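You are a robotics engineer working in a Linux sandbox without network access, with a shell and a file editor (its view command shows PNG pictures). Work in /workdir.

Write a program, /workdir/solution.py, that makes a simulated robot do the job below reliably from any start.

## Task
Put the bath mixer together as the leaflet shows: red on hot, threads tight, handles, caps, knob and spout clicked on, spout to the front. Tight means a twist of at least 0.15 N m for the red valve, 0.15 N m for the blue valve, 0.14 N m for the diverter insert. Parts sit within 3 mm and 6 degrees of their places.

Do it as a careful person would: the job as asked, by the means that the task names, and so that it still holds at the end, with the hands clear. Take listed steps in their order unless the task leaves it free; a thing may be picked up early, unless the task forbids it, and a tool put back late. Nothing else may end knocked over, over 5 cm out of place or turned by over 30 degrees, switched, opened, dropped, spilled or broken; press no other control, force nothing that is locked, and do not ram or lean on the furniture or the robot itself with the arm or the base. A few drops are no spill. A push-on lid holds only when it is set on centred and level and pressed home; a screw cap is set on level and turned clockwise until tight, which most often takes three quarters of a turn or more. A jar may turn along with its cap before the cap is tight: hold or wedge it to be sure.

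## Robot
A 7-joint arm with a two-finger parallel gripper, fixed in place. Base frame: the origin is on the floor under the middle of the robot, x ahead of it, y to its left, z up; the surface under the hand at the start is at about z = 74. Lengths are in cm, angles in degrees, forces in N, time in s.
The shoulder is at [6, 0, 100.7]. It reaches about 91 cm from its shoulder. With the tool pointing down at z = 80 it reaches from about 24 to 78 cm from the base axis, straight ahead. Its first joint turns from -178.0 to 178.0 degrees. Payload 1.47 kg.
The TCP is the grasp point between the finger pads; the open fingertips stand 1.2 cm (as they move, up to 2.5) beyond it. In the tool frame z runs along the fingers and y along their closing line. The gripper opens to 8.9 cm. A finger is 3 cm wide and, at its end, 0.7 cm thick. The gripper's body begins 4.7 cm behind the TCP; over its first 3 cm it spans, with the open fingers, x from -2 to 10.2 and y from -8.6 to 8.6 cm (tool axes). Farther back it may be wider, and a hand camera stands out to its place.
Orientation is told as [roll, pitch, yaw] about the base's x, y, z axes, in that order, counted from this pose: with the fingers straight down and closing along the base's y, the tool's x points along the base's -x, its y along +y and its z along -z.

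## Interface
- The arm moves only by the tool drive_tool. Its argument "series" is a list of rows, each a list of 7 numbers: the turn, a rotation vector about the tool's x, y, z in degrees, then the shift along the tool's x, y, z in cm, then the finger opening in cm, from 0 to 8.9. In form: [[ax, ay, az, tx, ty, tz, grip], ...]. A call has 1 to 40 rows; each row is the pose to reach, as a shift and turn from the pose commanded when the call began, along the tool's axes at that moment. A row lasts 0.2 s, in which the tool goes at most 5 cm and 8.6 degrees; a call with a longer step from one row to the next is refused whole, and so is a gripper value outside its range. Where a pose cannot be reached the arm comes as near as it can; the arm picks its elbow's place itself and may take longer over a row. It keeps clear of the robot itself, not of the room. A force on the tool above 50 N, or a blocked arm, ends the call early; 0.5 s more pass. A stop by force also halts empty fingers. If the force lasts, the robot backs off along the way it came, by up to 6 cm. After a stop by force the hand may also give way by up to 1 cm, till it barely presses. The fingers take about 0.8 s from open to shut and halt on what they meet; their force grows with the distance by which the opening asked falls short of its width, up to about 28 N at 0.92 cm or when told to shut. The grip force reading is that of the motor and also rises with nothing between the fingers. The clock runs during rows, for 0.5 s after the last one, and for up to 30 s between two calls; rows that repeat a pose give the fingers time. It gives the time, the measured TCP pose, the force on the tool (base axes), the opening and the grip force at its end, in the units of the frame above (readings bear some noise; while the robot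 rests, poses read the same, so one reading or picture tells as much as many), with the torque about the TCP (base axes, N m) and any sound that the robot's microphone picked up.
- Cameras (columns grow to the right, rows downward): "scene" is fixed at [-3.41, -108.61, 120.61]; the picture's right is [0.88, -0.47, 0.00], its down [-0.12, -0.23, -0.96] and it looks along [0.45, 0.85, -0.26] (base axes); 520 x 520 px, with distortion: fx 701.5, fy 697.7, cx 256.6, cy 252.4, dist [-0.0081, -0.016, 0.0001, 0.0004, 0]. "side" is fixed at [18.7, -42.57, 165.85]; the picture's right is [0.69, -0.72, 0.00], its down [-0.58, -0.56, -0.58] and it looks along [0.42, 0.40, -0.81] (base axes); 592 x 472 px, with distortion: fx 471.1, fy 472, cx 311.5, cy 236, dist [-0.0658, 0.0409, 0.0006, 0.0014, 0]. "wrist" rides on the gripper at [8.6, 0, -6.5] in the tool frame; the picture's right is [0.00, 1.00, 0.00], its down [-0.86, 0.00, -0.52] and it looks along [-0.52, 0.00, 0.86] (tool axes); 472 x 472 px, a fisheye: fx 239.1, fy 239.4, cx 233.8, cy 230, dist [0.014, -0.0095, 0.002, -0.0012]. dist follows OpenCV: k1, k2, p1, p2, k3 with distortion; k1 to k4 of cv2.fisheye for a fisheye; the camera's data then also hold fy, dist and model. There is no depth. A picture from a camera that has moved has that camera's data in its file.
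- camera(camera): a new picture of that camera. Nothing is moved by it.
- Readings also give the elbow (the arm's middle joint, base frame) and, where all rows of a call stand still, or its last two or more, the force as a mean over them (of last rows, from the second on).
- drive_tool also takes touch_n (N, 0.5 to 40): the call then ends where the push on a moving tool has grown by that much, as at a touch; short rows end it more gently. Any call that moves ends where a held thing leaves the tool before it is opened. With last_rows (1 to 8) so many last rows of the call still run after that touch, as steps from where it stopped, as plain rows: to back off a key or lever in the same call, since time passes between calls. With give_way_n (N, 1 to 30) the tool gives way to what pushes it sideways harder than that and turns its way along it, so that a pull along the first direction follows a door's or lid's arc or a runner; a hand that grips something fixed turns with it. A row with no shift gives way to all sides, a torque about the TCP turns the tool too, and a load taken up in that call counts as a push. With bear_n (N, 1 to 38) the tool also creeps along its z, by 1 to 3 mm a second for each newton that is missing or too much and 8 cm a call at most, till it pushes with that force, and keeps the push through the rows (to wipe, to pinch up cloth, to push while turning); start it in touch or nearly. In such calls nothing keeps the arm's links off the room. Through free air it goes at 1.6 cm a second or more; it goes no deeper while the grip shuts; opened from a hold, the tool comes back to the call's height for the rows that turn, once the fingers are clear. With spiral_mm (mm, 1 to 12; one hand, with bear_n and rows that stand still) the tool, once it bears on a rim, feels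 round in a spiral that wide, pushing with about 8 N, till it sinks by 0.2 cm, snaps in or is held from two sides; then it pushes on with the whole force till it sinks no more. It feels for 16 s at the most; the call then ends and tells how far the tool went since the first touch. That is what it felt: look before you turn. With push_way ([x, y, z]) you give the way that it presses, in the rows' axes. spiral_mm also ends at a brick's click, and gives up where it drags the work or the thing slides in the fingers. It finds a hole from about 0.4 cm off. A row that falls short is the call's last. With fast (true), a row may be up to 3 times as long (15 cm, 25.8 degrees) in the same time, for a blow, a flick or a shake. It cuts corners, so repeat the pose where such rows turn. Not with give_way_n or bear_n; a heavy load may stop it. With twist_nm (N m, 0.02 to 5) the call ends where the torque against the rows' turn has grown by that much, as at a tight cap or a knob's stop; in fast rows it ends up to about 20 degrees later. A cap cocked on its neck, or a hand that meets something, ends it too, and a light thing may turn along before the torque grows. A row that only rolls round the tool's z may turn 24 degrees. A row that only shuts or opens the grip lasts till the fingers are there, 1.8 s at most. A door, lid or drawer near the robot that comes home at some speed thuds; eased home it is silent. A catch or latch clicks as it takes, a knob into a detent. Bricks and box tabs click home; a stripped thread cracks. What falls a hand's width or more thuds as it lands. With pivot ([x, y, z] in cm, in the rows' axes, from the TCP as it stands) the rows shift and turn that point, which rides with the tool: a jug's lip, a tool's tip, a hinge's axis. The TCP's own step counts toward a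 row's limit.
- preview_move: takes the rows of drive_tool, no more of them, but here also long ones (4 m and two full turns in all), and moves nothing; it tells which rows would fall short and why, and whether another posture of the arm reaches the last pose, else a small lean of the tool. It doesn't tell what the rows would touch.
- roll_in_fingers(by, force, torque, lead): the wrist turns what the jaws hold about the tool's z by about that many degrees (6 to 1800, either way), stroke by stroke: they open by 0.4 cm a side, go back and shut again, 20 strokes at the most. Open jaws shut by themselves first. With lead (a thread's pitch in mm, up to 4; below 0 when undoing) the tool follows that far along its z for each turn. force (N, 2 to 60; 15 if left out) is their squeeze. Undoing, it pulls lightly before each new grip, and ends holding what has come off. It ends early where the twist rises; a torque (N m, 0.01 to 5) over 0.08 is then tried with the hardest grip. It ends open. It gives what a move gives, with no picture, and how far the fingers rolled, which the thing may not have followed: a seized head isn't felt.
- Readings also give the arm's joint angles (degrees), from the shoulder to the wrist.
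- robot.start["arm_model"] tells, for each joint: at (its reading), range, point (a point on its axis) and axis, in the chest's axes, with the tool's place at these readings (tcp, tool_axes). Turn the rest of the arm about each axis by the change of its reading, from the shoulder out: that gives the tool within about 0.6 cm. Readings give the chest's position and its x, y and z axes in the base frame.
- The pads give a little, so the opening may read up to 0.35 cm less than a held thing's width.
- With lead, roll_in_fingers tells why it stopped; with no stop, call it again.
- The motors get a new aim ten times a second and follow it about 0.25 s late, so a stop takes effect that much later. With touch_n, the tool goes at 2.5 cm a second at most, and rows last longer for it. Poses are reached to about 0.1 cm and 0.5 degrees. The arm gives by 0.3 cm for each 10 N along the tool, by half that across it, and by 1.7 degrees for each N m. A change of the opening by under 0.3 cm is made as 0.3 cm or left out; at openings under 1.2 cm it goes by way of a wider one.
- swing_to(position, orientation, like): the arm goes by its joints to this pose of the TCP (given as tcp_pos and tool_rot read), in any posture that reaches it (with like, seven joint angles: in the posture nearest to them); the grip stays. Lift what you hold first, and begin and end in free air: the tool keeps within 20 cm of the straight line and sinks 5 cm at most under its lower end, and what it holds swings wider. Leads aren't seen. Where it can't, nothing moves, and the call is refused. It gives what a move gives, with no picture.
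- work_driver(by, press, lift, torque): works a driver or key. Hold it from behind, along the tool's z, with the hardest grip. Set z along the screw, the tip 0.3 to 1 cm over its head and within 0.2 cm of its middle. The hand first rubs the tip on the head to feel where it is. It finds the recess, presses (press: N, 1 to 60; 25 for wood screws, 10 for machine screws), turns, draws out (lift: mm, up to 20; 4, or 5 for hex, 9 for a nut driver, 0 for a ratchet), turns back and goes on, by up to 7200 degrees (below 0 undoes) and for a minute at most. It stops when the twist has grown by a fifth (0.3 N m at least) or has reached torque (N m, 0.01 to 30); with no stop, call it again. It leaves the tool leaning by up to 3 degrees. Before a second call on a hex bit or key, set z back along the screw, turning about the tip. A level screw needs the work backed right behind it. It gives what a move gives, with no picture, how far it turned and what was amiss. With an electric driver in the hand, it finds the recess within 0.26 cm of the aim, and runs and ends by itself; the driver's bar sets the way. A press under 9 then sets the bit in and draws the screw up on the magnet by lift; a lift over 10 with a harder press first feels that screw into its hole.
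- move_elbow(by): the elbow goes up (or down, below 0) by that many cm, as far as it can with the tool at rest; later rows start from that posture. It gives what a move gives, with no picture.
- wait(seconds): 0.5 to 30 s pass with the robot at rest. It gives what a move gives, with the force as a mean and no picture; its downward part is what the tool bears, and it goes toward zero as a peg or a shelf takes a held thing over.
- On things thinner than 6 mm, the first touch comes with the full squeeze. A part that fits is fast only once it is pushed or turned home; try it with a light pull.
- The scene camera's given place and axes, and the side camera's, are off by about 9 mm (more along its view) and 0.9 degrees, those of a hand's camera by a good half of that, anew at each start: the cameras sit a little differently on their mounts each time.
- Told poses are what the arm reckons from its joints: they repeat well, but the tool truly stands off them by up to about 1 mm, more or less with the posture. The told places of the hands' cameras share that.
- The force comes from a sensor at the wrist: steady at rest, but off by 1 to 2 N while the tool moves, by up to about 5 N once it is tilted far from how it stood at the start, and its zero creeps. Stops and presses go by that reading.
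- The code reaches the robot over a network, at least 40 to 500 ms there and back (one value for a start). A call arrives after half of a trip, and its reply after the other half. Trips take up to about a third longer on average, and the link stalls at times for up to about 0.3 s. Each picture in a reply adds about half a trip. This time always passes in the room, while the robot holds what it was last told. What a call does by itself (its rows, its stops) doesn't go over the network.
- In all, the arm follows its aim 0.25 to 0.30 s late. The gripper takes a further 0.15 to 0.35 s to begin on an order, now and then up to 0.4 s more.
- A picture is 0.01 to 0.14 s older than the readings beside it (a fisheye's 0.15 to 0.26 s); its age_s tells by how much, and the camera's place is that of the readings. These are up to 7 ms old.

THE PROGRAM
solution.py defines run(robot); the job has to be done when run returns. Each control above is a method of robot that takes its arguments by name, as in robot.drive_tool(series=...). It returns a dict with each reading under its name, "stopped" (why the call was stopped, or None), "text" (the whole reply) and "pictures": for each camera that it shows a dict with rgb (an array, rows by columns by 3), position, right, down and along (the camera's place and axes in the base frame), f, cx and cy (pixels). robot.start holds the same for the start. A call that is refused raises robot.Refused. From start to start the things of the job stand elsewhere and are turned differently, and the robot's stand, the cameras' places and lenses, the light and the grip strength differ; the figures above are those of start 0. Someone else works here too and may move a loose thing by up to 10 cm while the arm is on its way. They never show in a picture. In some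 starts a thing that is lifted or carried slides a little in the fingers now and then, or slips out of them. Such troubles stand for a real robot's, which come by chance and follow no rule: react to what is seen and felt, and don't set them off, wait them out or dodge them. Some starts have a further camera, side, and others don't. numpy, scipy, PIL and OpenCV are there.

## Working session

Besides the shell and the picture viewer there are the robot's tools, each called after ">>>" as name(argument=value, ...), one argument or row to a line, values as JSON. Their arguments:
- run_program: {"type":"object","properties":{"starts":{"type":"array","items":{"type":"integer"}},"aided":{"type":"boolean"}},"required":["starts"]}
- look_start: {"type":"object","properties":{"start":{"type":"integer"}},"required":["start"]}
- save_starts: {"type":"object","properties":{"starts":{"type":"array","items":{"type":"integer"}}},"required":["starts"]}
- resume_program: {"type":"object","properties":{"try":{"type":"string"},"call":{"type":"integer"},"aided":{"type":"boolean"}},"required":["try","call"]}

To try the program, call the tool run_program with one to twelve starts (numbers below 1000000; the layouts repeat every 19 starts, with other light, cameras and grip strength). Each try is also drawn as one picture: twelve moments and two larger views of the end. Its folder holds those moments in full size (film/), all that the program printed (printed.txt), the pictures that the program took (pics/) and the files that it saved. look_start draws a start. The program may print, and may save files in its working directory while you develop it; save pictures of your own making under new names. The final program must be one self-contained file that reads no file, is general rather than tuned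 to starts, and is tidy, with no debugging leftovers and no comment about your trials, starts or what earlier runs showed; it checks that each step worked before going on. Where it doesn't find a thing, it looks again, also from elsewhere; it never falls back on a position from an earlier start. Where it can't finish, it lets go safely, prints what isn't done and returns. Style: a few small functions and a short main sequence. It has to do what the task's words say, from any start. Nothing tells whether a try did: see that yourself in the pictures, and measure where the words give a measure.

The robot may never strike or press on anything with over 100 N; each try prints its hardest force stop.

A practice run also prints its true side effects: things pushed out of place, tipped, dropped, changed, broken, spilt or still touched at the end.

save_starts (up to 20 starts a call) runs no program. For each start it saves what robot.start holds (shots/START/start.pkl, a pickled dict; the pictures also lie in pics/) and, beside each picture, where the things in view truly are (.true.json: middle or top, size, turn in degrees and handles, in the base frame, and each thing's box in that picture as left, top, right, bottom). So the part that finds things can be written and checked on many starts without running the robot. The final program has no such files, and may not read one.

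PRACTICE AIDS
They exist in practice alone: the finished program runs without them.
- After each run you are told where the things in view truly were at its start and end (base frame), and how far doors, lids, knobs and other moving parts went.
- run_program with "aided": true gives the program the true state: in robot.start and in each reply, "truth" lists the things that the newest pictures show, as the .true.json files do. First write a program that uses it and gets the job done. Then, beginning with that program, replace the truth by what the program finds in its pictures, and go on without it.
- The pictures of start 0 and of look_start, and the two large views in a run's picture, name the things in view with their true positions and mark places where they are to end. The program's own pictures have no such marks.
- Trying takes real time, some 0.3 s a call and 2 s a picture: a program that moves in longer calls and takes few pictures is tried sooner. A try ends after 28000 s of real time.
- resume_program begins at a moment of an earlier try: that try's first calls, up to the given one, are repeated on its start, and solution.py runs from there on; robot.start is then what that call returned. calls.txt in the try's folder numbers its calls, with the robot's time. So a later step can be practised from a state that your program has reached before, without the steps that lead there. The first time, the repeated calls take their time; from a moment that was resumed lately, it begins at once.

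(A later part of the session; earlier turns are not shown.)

```bash
cd /workdir; ls; wc -l src/*.py; cat src/build.sh; cat src/p0_base.py src/p1_shapes.py
```

```text
dev
lg.sh
pics
runs
shots
show.py
solution.py
src
start0
   47 src/debug.py
   62 src/p0_base.py
  224 src/p1_shapes.py
  199 src/p2_see.py
  195 src/p3_find.py
  132 src/p4_arm.py
  170 src/p5_plan.py
  366 src/p6_job.py
 1395 total
#!/bin/bash
# dev build: ./build.sh [extra.py ...]
cd /workdir/src
cat p[0-6]*.py debug.py "$@" | sed "s/View(self.robot.camera(camera='wrist')/View(DEBUG.camera(self.robot)/; s/^    if DEBUG: print(len(a)/    if DEBUG: DEBUG.say('calib', len(a)/" > ../solution.py
python3 -m pyflakes ../solution.py 2>/dev/null | head
"""Puts the bath mixer together, guided by the wrist camera and the force sensor. Units: cm, degrees, N."""
import itertools
import re
from dataclasses import dataclass

import cv2
import numpy as np
from scipy.ndimage import gaussian_filter, maximum_filter
from scipy.optimize import least_squares
from scipy.spatial import cKDTree
from scipy.spatial.transform import Rotation

TABLE = 74.0
X, Y, Z = np.eye(3)


# ---------------------------------------------------------------- geometry

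def unit(vectors):
    return vectors / (np.linalg.norm(vectors, axis=-1, keepdims=True) + 1e-12)


def turn(vector):
    return Rotation.from_rotvec(vector, degrees=True).as_matrix()


def turn_vector(rotation):
    return Rotation.from_matrix(rotation).as_rotvec(degrees=True)


def heading(angle):
    return np.array([np.cos(np.radians(angle)), np.sin(np.radians(angle)), 0.0])


def bearing(vector):
    return float(np.degrees(np.arctan2(vector[1], vector[0])))


def wrap(angle, period=360):
    return (angle + period / 2) % period - period / 2


def frame(position=(0, 0, 0), rotation=np.eye(3)):
    pose = np.eye(4)
    pose[:3, :3], pose[:3, 3] = rotation, position
    return pose


def spun(angle, axis=Z):
    return frame(rotation=turn(angle * axis))


def shifted(pose, shift):
    return frame(shift) @ pose


def placed(pose, points):
    return points @ pose[:3, :3].T + pose[:3, 3]


def apart(pose, other):
    return float(np.linalg.norm(pose[:3, 3] - other[:3, 3]))


# ---------------------------------------------------------------- shapes

RED, BLUE, BRASS, WOOD, PAPER, CHROME, DARK = range(7)
SCATTER = np.outer(np.arange(1, 40001), [0.7548776662, 0.5698402910]) % 1


def draw_lots(weights, count):
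    """Indices spread evenly in proportion to the weights, and how far into its share each one fell."""
    ends = np.cumsum(weights)
    marks = (np.arange(count) + 0.5) / count * ends[-1]
    index = np.searchsorted(ends, marks)
    return index, (ends[index] - marks) / weights[index]


class Shape:
    """A surface of four-sided facets, made of skins: (rings of points, a colour for each band between two rings)."""

    def __init__(self, *skins):
        facets, colours, edges, sides = [], [], [], []
        for rings, bands in skins:
            beside = np.roll(rings, -1, 1)
            index = sum(map(len, facets)) + np.arange(len(bands) * rings.shape[1]).reshape(len(bands), -1)
            facets.append(np.stack([rings[:-1], beside[:-1], beside[1:], rings[1:]], 2).reshape(-1, 4, 3))
            colours.append(np.repeat(bands, rings.shape[1]))
            edges += [np.stack([rings[:-1], rings[1:]], 2), np.stack([rings[1:-1], beside[1:-1]], 2)]
            sides += [np.stack([index, np.roll(index, 1, 1)], 2), np.stack([index[:-1], index[1:]], 2)]
        self.facets, self.colours = np.concatenate(facets), np.concatenate(colours)
        self.edges = np.concatenate([e.reshape(-1, 2, 3) for e in edges])
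        self.sides = np.concatenate([s.reshape(-1, 2) for s in sides])
        spans = np.cross(self.facets[:, 2] - self.facets[:, 0], self.facets[:, 3] - self.facets[:, 1]) / 2
        self.areas, self.normals = np.linalg.norm(spans, axis=1), unit(spans)
        left, right = self.sides.T
        bend = (self.normals[left] * self.normals[right]).sum(1)
        self.sharp = (bend < 0.8) | (self.colours[left] != self.colours[right])
        spots = self.spots(draw_lots(self.areas, min(int(self.areas.sum() * 8), 8000))[0])
        self.cloud = np.vstack([spots, self.edges[:, 0]])
        self.middle, self.balance = (self.cloud.min(0) + self.cloud.max(0)) / 2, spots.mean(0)

    def spots(self, index):
        a, b = SCATTER[:len(index)].T
        return np.einsum('kn,nkd->nd', [(1 - a) * (1 - b), a * (1 - b), a * b, (1 - a) * b], self.facets[index])

    def hides(self, points, eye, front):
        """Which points lie behind the facets that front the eye."""
        corners, normals, rays = self.facets[front] - eye, self.normals[front], points - eye
        walls = np.cross(corners, np.roll(corners, -1, 1)).transpose(1, 2, 0)
        return ((rays @ walls <= 1e-9).all(0) & (rays @ normals.T < (corners[:, 0] * normals).sum(1) - 0.08)).any(1)


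def lathe(profile, pose=np.eye(4), sides=20):
    """A skin turned from (radius, height, colour of the band that follows), listed from the bottom up."""
    circle = np.array([heading(a) for a in np.arange(sides) * 360 / sides])
    return placed(pose, np.array([r * circle + z * Z for r, z, _ in profile])), [c for _, _, c in profile[:-1]]


def rod(radius, low, high, colour, pose=np.eye(4), sides=20):
    return lathe([(0, low, colour), (radius, low, colour), (radius, high, colour), (0, high, colour)], pose, sides)


def block(low, high, colour, pose=np.eye(4)):
    rings, bands = rod(2 ** 0.5, -1, 1, colour, spun(45), 4)
    return placed(pose, low + (rings + 1) / 2 * np.subtract(high, low)), bands


def valve(colour):
    return Shape(lathe([(0, 0, colour), (.8, 0, colour), (.8, .35, BRASS), (.83, 1.75, BRASS)]),
                 rod(1.385, 1.75, 3.1, BRASS, spun(30), 6),
                 lathe([(.85, 3.1, colour), (.85, 4, BRASS), (.4, 4.3, BRASS), (.4, 5.8, BRASS), (0, 5.8, BRASS)]))


def handle(colour):
    ball = [(.7 * np.sin(a), 2.3 - .7 * np.cos(a), colour) for a in np.linspace(0, np.pi, 8)]
    arms = [frame(1.75 * Z) @ spun(a) @ spun(90, Y) for a in (45, 135, 225, 315)]
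    hub = [(.45, .5, DARK), (.45, 0, CHROME), (1.35, 0, colour), (1.35, .7, CHROME), (1.35, 2.6, CHROME),
           (.74, 2.6, DARK), (.74, 2, DARK)]
    return Shape(lathe(hub), *[lathe(ball, arm, 12) for arm in arms],
                 *[lathe([(.35, 1.35, CHROME), (.35, 1.7, CHROME)], arm, 12) for arm in arms])


def cap(colour):
    return Shape(lathe([(0, 0, CHROME), (.65, 0, CHROME), (.65, .6, CHROME), (1.15, .6, CHROME), (1.15, 1, colour),
                        (1.15, 1.35, colour), (.9, 1.55, colour), (0, 1.6, colour)]))


def insert():
    return Shape(lathe([(0, 0, BRASS), (.65, 0, BRASS), (.65, 1.3, BRASS), (1.25, 1.3, BRASS), (1.25, 2.7, BRASS),
                        (.3, 2.7, CHROME), (.3, 4.1, CHROME), (0, 4.1, CHROME)]))


def shroud():
    return Shape(lathe([(.9, 1, DARK), (1.7, 0, CHROME), (2.05, 0, CHROME), (2.05, 1.2, CHROME), (1.87, 1.6, CHROME),
                        (1.35, 2.2, CHROME), (.9, 2.2, DARK), (.9, 1.6, DARK)]))


def ring():
    return Shape(lathe([(1.41, .9, CHROME), (1.41, 0, CHROME), (1.95, 0, CHROME), (1.95, 1, CHROME), (1.41, 1, CHROME),
                        (1.41, .9, CHROME)]))


def knob():
    return Shape(lathe([(0, 0, DARK), (1, 0, DARK), (1, .5, CHROME), (1, 1.7, CHROME), (1.2, 1.7, CHROME),
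                        (1.2, 2.1, CHROME), (1.05, 2.35, CHROME), (0, 2.4, CHROME)]))


def spout():
    """Its foot stands on the origin and its outlet lies toward -x."""
    bends = [frame((x, 0, 7.5)) @ spun(-a, Y) @ frame(2.5 * X)
             for x, angles in ((-2.5, range(0, 91, 15)), (-6, range(90, 181, 15))) for a in angles]
    foot = [(0, 0, BRASS), (.9, 0, BRASS), (.9, 2, CHROME), (1.65, 2, CHROME), (1.65, 2.4, CHROME), (1, 3, CHROME)]
    outlet = [(1, 1.2, CHROME), (1.15, 1.2, CHROME), (1.15, 2.7, DARK), (0, 2.7, DARK)]
    skins = [lathe(foot)] + [lathe([(1, 0, CHROME)], bend) for bend in bends] + [lathe(outlet, bends[-1])]
    rings = np.concatenate([skin[0] for skin in skins])
    return Shape((rings, [BRASS] * 2 + [CHROME] * (len(rings) - 4) + [DARK]))


def mixer():
    """The origin lies on the table under the middle boss; the labels face -x."""
    port = [(2.7, 2.2, CHROME), (2.7, 2.6, CHROME), (1.7, 3.4, CHROME), (2.1, 4.2, CHROME), (2.1, 8.75, CHROME),
            (1.28, 8.75, BRASS), (.9, 8.75, DARK), (.9, 8, DARK)]
    boss = [(1.9, 4, CHROME), (1.9, 7.6, CHROME), (1.3, 7.6, CHROME), (1.3, 8.75, CHROME), (1, 8.75, DARK), (1, 8, DARK)]
    post = [(1.5, 4.2, CHROME), (1.5, 8.75, CHROME), (.74, 8.75, DARK), (.74, 8, DARK)]
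    return Shape(block((-5, -12, 0), (7, 12, 2.2), WOOD), lathe(port, frame(7.5 * Y)),
                 lathe(port, frame(-7.5 * Y)), lathe(boss), lathe(post, frame(4.6 * X)),
                 lathe([(1.7, -5.6, CHROME), (1.7, 5.6, CHROME)], frame(5.7 * Z) @ spun(90, X)))


def hole(radius, x, top):
    return lathe([(radius + .05, top, WOOD), (radius, top, DARK), (0, top, DARK)], frame(x * X))


@dataclass
class Hold:
    """A place for the fingers: they close along the y axis of its pose."""
    width: float
    pose: np.ndarray
    span: np.ndarray            # half of the stretch that the pads must cover


@dataclass
class Thing:
    shape: Shape
    colour: int                 # what gives it away from afar
    repeat: int = 0             # the turn about its axis after which it looks the same; 0 if it is round
    tilts: tuple = (0,)         # how it can rest, the usual way first
    holds: tuple = ()           # for putting it on
    grabs: tuple = ()           # good enough for moving it about
    low: float = 0              # the fingers stay this far over its bottom when it goes on
    seat: np.ndarray = None     # where it ends, in the mixer's frame
    entry: float = 0            # how far over the seat it is still free
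    start: float = 0            # how far over the seat it comes to rest before it is screwed or pressed home
    joint: str = 'loose'
    rim: float = 0              # the opening at which the fingertips meet its top


def band(width, low, high):
    return Hold(width, frame((low + high) / 2 * Z), (high - low) / 2 * Z)


def pinches(thing):
    """Holds across a whole thing, wherever its two outermost spots lie about opposite each other."""
    holds = []
    for yaw, tilt in itertools.product(range(0, thing.repeat or 1, 15), range(-90, 91, 15)):
        axes = spun(yaw) @ spun(tilt, X)
        points = thing.shape.cloud @ axes[:3, :3]
        one, two = (points[depth > depth.max() - .05].mean(0) for depth in (points[:, 1], -points[:, 1]))
        width, span = (one - two)[1], (one - two) / 2 * [1, 0, 1]
        if np.linalg.norm(span) < width / 4.5 and width < 7:
            holds.append(Hold(width, axes @ frame((one + two) / 2), abs(span) + .2))
    return holds


def side_parts(name, colour, y):
    balls = [Hold(4.7, frame(1.7 * Z), 1.2 * X)]
    arm = [Hold(1.4, spun(a) @ frame((2.3, 0, 1.75)), .2 * X) for a in (45, 225)]
    return {f'{name} valve': Thing(valve(colour), BRASS, 0, (90, 0), [band(2.6, 2.6, 2.85)],
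                                   [band(.8, 4.7, 5.5), band(1.65, .4, 1.2)], 1.2, frame((0, y, 7)), 1.75, .8, 'thread'),
            f'{name} handle': Thing(handle(colour), colour, 90, (0, 57.5, 180), balls, arm, .3,
                                    frame((0, y, 11.2)) @ spun(45), 1.6, .12, 'click'),
            f'{name} cap': Thing(cap(colour), colour, 0, (0, 50, 90, 180), [band(2.25, .9, 1.2)], [], .6,
                                 frame((0, y, 13.35)), .45, .1, 'click'),
            f'{name} shroud': Thing(shroud(), CHROME, 0, (0, 90, 130, 180), [band(4.1, .7, 1)], [], .3, frame((0, y, 8.8)), 4,
                                    rim=2.1)}


def tube(pose):
    return [Hold(2, pose @ spun(angle), .7 * Z) for angle in range(0, 360, 15)]


THINGS = {
    'mixer': Thing(mixer(), WOOD, 360, seat=np.eye(4)),
    'leaflet': Thing(Shape(block((0, -21, 0), (.2, 21, 29.7), PAPER, spun(27, Y))), PAPER, 360),
    'valve holder': Thing(Shape(block((-8.5, -2.8, 0), (8.5, 2.8, 2.4), WOOD),
                                *[hole(.9, x, 2.4) for x in (-5.8, 0, 5.8)]), WOOD, 180),
    'spout holder': Thing(Shape(block((-7.2, -3.4, 0), (7.2, 3.4, 3), WOOD), rod(1.1, 3, 5.8, WOOD, frame(-4.6 * X)),
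                                hole(.95, 3.8, 3)),
                          WOOD, 360),
    'spout': Thing(spout(), CHROME, 360, (0,), tube(frame((-3.6, 0, 10)) @ spun(90, Y)), tube(frame(5.5 * Z)), 3.5,
                   frame(7 * Z), 1.75, .1, 'click'),
    **side_parts('red', RED, 7.5), **side_parts('blue', BLUE, -7.5),
    'insert': Thing(insert(), BRASS, 0, (90, 65, 124, 0), [band(2.5, 2.2, 2.45)], [band(.6, 3.2, 3.9), band(1.3, .2, .75)],
                    .95, frame((4.6, 0, 7.55)), 1.2, .4, 'thread'),
    'ring': Thing(ring(), CHROME, 0, (0, 90), [band(3.9, .55, .75)], [], .2, frame(7.8 * Z), .95, rim=3),
    'knob': Thing(knob(), CHROME, 0, (0, 83, 180), [band(2.35, 1.75, 2.05)], [], .5, frame((4.6, 0, 10.4)), 1.25, .12, 'click'),
}
SHAPES = {name: thing.shape for name, thing in THINGS.items()}


def finger_reach(opening):
    """How far the fingertips stand beyond the TCP."""
    return np.sqrt(5.5 ** 2 - (opening - 1.8) ** 2 / 4) - 3.0


def hand_boxes(opening):
    """The gripper, its camera and the wrist as (low corner, high corner) in tool axes."""
    tip, side = finger_reach(opening), opening / 2
    finger = [((-1.5, side, tip - 1.3), (1.5, side + .7, tip)), ((-1.5, side, tip - 5), (1.5, side + 1.4, tip - 1.3)),
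              ((-1.5, side - 1, tip - 6.5), (1.5, side + 2.8, tip - 4.5)),
              ((-1.5, 0, tip - 10), (1.5, side + 4.9, tip - 6.2))]
    fingers = [box for low, high in finger for box in ((low, high), ((low[0], -high[1], low[2]), (high[0], -low[1], high[2])))]
    body = [((-2.4, -5.1, -7), (2.4, 5.1, -4.7)), ((-3.8, -5.1, -14.5), (3.8, 5.1, -7)), ((-5.9, -3, -12.5), (0, 3, -8)),
            ((3.8, -2, -14), (11.2, 2, -5)), ((-4, -4, -21), (4, 4, -14.5)), ((-7, -7, -34), (7, 7, -21))]
    return np.array(fingers + body)
```

```bash
cd /workdir; cat src/p4_arm.py src/p5_plan.py
```

```text
# ---------------------------------------------------------------- the arm

LEVEL = np.diag([-1.0, 1.0, -1.0])
GIVE = 0.075                    # of the arm along the tool, for each newton
CAMERA, SIGHT = np.array([8.6, 0, -6.5]), np.array([-.52, 0, .86])


def pointing(yaw, lean=0):
    """A tool that points down with its camera toward the yaw, the fingers leaning toward the camera's side."""
    return spun(yaw) @ spun(-lean, Y) @ spun(180, X)


def outward(position):
    return bearing(position - 6 * X)


class Setback(Exception):
    """A step did not work."""


class Arm:
    def __init__(self, robot):
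        self.robot, self.model = robot, robot.start['arm_model']
        self.chest = frame(robot.start['chest position'], np.array(robot.start['chest axes']).T)
        self.asked, self.held, self.snaps = 8.9, 0, 0
        self.note(robot.start)

    def note(self, reply):
        rotation = Rotation.from_euler('xyz', reply['tool_rot'], degrees=True).as_matrix() @ LEVEL
        self.pose, self.joints = frame(reply['tcp_pos'], rotation), np.array(reply['joint angles'])
        self.opening, self.force, self.stopped = reply['opening'], np.array(reply['ft_force']), reply['stopped'] or ''
        self.snaps += 'snap' in str(reply.get('heard'))
        if DEBUG: DEBUG.note(reply)
        if self.held and (self.opening < self.held - 0.45 or 'left the tool' in self.stopped):
            self.held = 0
            raise Setback('it slipped out of the fingers')
        return reply

    def forward(self, joints):
        """The tool's pose at these joint angles, with a point and the direction of each joint's axis."""
        pose, points, axes = self.chest, [], []
        turns = turn(np.array(self.model['axis']) * (joints - self.model['at'])[:, None])
        for point, axis, rotation in zip(np.array(self.model['point']), self.model['axis'], turns):
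            points.append(placed(pose, point))
            axes.append(pose[:3, :3] @ axis)
            pose = pose @ frame(point - rotation @ point, rotation)
        return pose @ frame(self.model['tcp'], np.array(self.model['tool_axes']).T), np.array(points), np.array(axes)

    def solve(self, goal, joints):
        """Joint angles near the given ones that reach the goal without swivelling the elbow, or None."""
        for _ in range(20):
            pose, points, axes = self.forward(joints)
            error = np.r_[(goal - pose)[:3, 3] / 30, np.radians(turn_vector(goal[:3, :3] @ pose[:3, :3].T))]
            if np.linalg.norm(error) < 2e-3 or joints[3] < 28:
                break
            slopes = np.vstack([np.cross(axes, pose[:3, 3] - points).T / 30, axes.T]) * [1, 1, 0, 1, 1, 1, 1]
            change = slopes.T @ np.linalg.solve(slopes @ slopes.T + 1e-3 * np.eye(6), error)
            joints = joints + np.clip(np.degrees(change), -20, 20)
        return joints if np.linalg.norm(error) < 0.015 and joints[3] > 34 else None

    def posture(self, goal, spare=3):
        """Joint angles that reach the goal with the elbow up, the wrist unflipped and degrees to spare, or None."""
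        swivel, (low, high) = outward(placed(goal, -25 * Z)), np.array(self.model['range']).T
        for bend in (60, -60):
            joints = self.solve(goal, np.array([swivel, 20, 0, 110, 0, bend, wrap(swivel - bearing(goal[:3, 1]) - 90)]))
            if joints is not None:
                joints[6] = wrap(joints[6])
                if np.r_[joints - low, high - joints, 123 - abs(joints[4]), joints[3] - 29].min() > spare:
                    return joints
        return None

    def swing(self, goal, joints):
        """Goes by the joints, in stages short enough to keep to the way that was checked."""
        count = int(1 + np.max(abs(joints - self.joints) / [90, 60, 90, 60, 70, 70, 200]))
        for stage, angles in enumerate(np.linspace(self.joints, joints, count + 1)[1:], 1):
            pose = goal if stage == count else self.forward(angles)[0]
            told = Rotation.from_matrix(pose[:3, :3] @ LEVEL).as_euler('xyz', degrees=True)
            try:
                self.note(self.robot.swing_to(position=pose[:3, 3].tolist(), orientation=told.tolist(), like=angles.tolist()))
            except self.robot.Refused:
                count_rows = int(min(37, 3 + abs(angles - self.joints).sum() / 8))
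                way = [self.forward(between)[0] for between in np.linspace(self.joints, angles, count_rows)[1:-1]]
                self.drive([self.step_to(between) for between in [*way, pose, pose]])
            if apart(self.pose, pose) > 1:
                raise Setback('the arm was stopped on its way')

    def step_to(self, goal):
        change = np.linalg.inv(self.pose) @ goal
        return np.r_[turn_vector(change[:3, :3]), change[:3, 3]]

    def drive(self, rows, **options):
        return self.note(self.robot.drive_tool(series=[[*map(float, row), self.asked] for row in rows], **options))

    def go(self, goal, step=3.0, **options):
        """Moves in a straight line. Tells whether the tool got there."""
        move = self.step_to(goal)
        count = int(min(39, 1 + max(np.linalg.norm(move[:3]) / 8, np.linalg.norm(move[3:]) / step)))
        self.drive(np.minimum(np.arange(1, count + 2) / count, 1)[:, None] * move, **options)
        return apart(self.pose, goal) < 0.2

    def rise(self, height):
        self.go(shifted(self.pose, height * Z), step=1.5)

    def feel(self, goal, force=4, step=0.5):
        """Moves gently until it gets there (True) or has been stopped twice at the same place (False)."""
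        for _ in range(5):
            before = self.pose
            if self.go(goal, step, touch_n=force):
                return True
            if apart(self.pose, before) < 0.12:
                break
        return False

    def bear_down(self, force):
        """Presses on what the tool touches until that clicks or pushes back with the force, yielding to side loads."""
        for _ in range(25):
            if self.snaps or self.force[2] > force - 1:
                break
            depth = min(0.3, (force - self.force[2]) * GIVE)
            shift = self.force * (X + Y) * 0.03 - depth * (Z + 0.25 * heading(outward(self.pose[:3, 3])))
            self.drive(np.outer([.33, .66, 1, 1, 1], np.r_[0, 0, 0, shift @ self.pose[:3, :3]]))

    def jaws(self, opening):
        self.asked, self.held = float(np.clip(opening, 0, 8.9)), 0
        self.drive(np.zeros((2, 6)))

    def view(self):
        view = View(self.robot.camera(camera='wrist')['pictures']['wrist'], self.pose, self.opening)
        if DEBUG: DEBUG.view(view)
        return view


# ---------------------------------------------------------------- planning grips and ways

CORNERS = np.array(list(itertools.product((0, 1), repeat=3)))
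RELEASE = 1.0
PAD = np.array([(x, 0, -depth) for x in np.arange(-1.3, 1.35, .1) for depth in np.arange(.2, 2.5, .1)])


def clearance(tool, boxes, cloud, floor=TABLE):
    """The least distance, up to 3 cm, from boxes on the tool to the cloud and (but for the fingers) to the table."""
    local = (cloud - tool[:3, 3]) @ tool[:3, :3]
    local = local[((local > boxes.min((0, 1)) - 3) & (local < boxes.max((0, 1)) + 3)).all(1)]
    outside = np.maximum(np.maximum(boxes[:, :1] - local, local - boxes[:, 1:]), 0)
    lowest = placed(tool, boxes[4:, CORNERS, [0, 1, 2]])[..., 2].min() - floor
    return min(np.sqrt((outside ** 2).sum(-1).min(initial=9)), lowest - 0.5)


def backed(tool, distance):
    """The tool drawn off what its open fingers are around: upward, but along the pads."""
    return shifted(tool, distance * unit(Z - tool[2, 1] * tool[:3, 1] - abs(tool[2, 1]) * tool[:3, 2]))


def awkwardness(arm, tool, opening, cloud):
    """How poor a pose of the hand is for want of room, there and on the way in; infinite if it is impossible."""
    gap = 1
    for rise in (0, 2, 5):
        gap = min(gap, clearance(backed(tool, rise), hand_boxes(opening), cloud))
        if gap < 0.15:
            return np.inf
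    joints, above = arm.posture(tool, 8), arm.posture(backed(tool, 5), 7)
    if joints is None or above is None or abs(joints - above).max() > 60:
        return np.inf
    return 5 * (1 - gap) ** 2 + (joints[6] / 200) ** 2 + max(0, 45 - joints[3]) / 5


def tilt_of(pose):
    return np.degrees(np.arccos(np.clip(pose[..., 2, 2], -1, 1)))


def strain(tool):
    """The cost of a tool that does not point straight down."""
    slant, roll = 180 - tilt_of(tool), abs(tool[..., 2, 1])
    return slant / 30 + (slant / 40) ** 2 + np.maximum(slant - 76, 0) / 8 + 3 * roll + 5 * roll ** 2


def sag(shape, hold, pose):
    """The cost of a hold in which a thing's weight would turn it between the pads."""
    lever = pose[..., 2, :3] @ np.cross(shape.balance - hold.pose[:3, 3], hold.pose[:3, 1])
    return (lever * shape.areas.sum() / 200) ** 4


def pad_places(shape, hold, lean, low):
    """How the pads can lie on a hold without meeting anything wider: costs, tool poses and the fingertips' corners."""
    axes, tip = hold.pose @ pointing(0, lean), finger_reach(hold.width)
    half, body = abs(hold.span @ pointing(0, lean)[:3, :3]), placed(np.linalg.inv(axes), shape.cloud[::3])
    wide = body[abs(abs(body[:, 1]) - hold.width / 2 - 1.2) < 1.03] + PAD[:, None]
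    margin = np.minimum(-PAD[:, 2] - half[2], 1.5 - abs(PAD[:, 0]) - half[0])
    corners = placed(axes, np.array([(x, y * (hold.width / 2 + 1.2), 0) for x in (-1.5, 1.5) for y in (-1, 1)]) - PAD[:, None])
    fits = (margin > 0.05) & (corners[..., 2].min(1) > low) & ~((abs(wide[..., 0]) < 1.88) & (wide[..., 2] < .2)).any(1)
    tools = np.tile(axes, (len(PAD), 1, 1))
    tools[:, :3, 3] = placed(axes, -PAD - tip * Z)
    costs = 2 * (1 - np.minimum(margin, 1)) ** 2 + 0.1 * abs(PAD[:, 0]) + 0.1 * abs(PAD[:, 2] + 1.1)
    return costs[fits], tools[fits], corners[fits], np.round(PAD[fits, 0] / 1.2)


def grips(thing, pose, holds, low, doubt=0):
    """Ways to take a thing: (cost, hold, the thing's pose, the tool's pose in the thing's frame)."""
    floor, found = placed(pose, thing.shape.cloud)[:, 2].min(), []
    if thing.repeat == 0 and abs(pose[2, 2]) < 0.999:
        pose = pose @ spun(bearing(-pose[2, :2]))
    copies = np.array([pose @ spun(angle) for angle in range(0, 360, thing.repeat or 15)])
    for hold, lean in itertools.product(holds, np.arange(-180, 180, 7.5)):
        strains = strain(copies @ hold.pose @ pointing(0, lean))
        if strains.min() < 8:
            costs, tools, corners, zones = pad_places(thing.shape, hold, lean, low)
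            for copy, extra in zip(copies[strains < 8], strains[strains < 8]):
                free = placed(copy, corners)[..., 2].min(1, initial=999) > floor + 0.2
                for zone in set(zones[free]):
                    best = np.argmin(np.where(free & (zones == zone), costs, np.inf))
                    found.append((costs[best] + extra + doubt, hold, copy, tools[best]))
    return found


@dataclass
class Plan:
    cost: float = np.inf
    hold: Hold = None
    opening: float = 0          # on the way down
    grip: np.ndarray = None     # the tool's pose in the thing's frame
    pose: np.ndarray = None     # of the thing, before
    goal: np.ndarray = None     # of the thing, afterwards


def plan(arm, shape, ways, goals, cloud, goal_cloud):
    """The best of the ways to take a thing and set it down at one of the goals, which are (cost, pose)."""
    best, rated, (extras, goals) = Plan(), {}, map(np.array, zip(*goals))
    for cost, hold, pose, grip in sorted(ways, key=lambda way: way[0]):
        width, totals = hold.width, cost + extras + strain(goals @ grip) + sag(shape, hold, goals) + sag(shape, hold, pose)
        if totals.min() > min(best.cost - 0.2, 34) or clearance(grip, hand_boxes(width)[4:], shape.cloud, -99) < 0.2:
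            continue
        extra, opening = min((extra + awkwardness(arm, pose @ grip, width + play, cloud), width + play)
                             for play, extra in ((1.6, 0), (0.9, 0.4)))
        for index in np.argsort(totals):
            if totals[index] + extra < best.cost:
                key = tuple(np.round(goals[index] @ grip * 10).ravel())
                if key not in rated:
                    rated[key] = awkwardness(arm, goals[index] @ grip, width + RELEASE, goal_cloud)
                if totals[index] + extra + rated[key] < best.cost:
                    best = Plan(totals[index] + extra + rated[key], hold, opening, grip, pose, goals[index])
    return best


def roomy_spot(cloud, near):
    """A place on the table that is easy to reach, well away from the cloud and not needlessly far."""
    spots = FLOOR[(abs(np.hypot(FLOOR[..., 0], FLOOR[..., 1]) - 52) < 6) & (abs(FLOOR[..., 1]) < 38)]
    low, high = (cKDTree(cloud[cloud[:, 2] > TABLE + height, :2]).query(spots[:, :2])[0] for height in (0, 4))
    return spots[np.argmax(np.minimum(low, 9) + np.minimum(high, 22) / 3 - np.linalg.norm(spots - near, axis=1) / 30)]


def ways_to_lie(name, pose, spot):
    """(cost, pose) for laying a part on the spot: the nearer it gets to its usual way of resting, the better."""
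    thing, now, goals = THINGS[name], tilt_of(pose), []
    if name == 'spout':
        turns = [(19, spun(95, Y) @ spun(side)) for side in (90, -90)]
    else:
        usual = thing.tilts[0]
        tilts = [(0, usual), (25, now)] + [(3 + tilt / 15, tilt) for tilt in np.arange(15, 91, 7.5) if tilt < now - 30 and not usual]
        turns = [(cost, spun(tilt, Y) @ spun(spin)) for cost, tilt in tilts for spin in range(0, 360, 45 if thing.repeat else 180)]
    for cost, rotation in turns:
        lying = resting(thing.shape, np.zeros(3), rotation)
        goals += [(cost + (lying[2, 2] < .9) * abs(wrap(yaw - outward(spot))) / 45, shifted(spun(yaw) @ lying, spot))
                  for yaw in range(0, 360, 15)]
    return goals


def lifts(arm, pose, joints):
    """The pose and ever higher ones over it, drawn in toward the robot if need be, each with its joint angles."""
    found, inward = [(pose, joints)], -heading(outward(pose[:3, 3]))
    for height in (2, 4, 7, 10, 13, 17, 21):
        for shift in (0, 2, 4, 7, 11):
            lifted = shifted(pose, height * Z + min(shift, height - 2) * inward)
            joints = arm.solve(lifted, found[-1][1])
            if joints is not None and abs(joints - found[-1][1]).max() < 45 and abs(joints[6]) < 172:
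                found.append((lifted, joints))
                break
    return found


def travel(arm, goal, cloud, load=()):
    """Takes the hand, and the boxes of its load, to the goal by the lowest way that clears the cloud and small parts."""
    boxes, joints = np.array([*hand_boxes(arm.opening), *load]), arm.posture(goal)
    if joints is None:
        raise Setback('a place is out of reach')

    def clear(angles):
        tool = arm.forward(angles)[0]
        return placed(tool, boxes[:, CORNERS, [0, 1, 2]])[..., 2].min() > TABLE + 3.2 and clearance(tool, boxes, cloud) > 1.8

    ends = [[lift for lift in lifts(arm, *end) if clear(lift[1])] for end in ((arm.pose, arm.joints), (goal, joints))]
    ways = sorted(itertools.product(*ends), key=lambda way: way[0][0][2, 3] ** 9 + way[1][0][2, 3] ** 9)
    for (start, first), (end, last) in ways:
        if all(map(clear, np.linspace(first, last, int(3 + abs(last - first).max() / 4)))):
            if apart(start, arm.pose) > 0.5:
                arm.go(start)
            arm.swing(end, last)
            if apart(end, goal) > 0.5:
                arm.go(goal)
            return
    raise Setback('there is no clear way')
```

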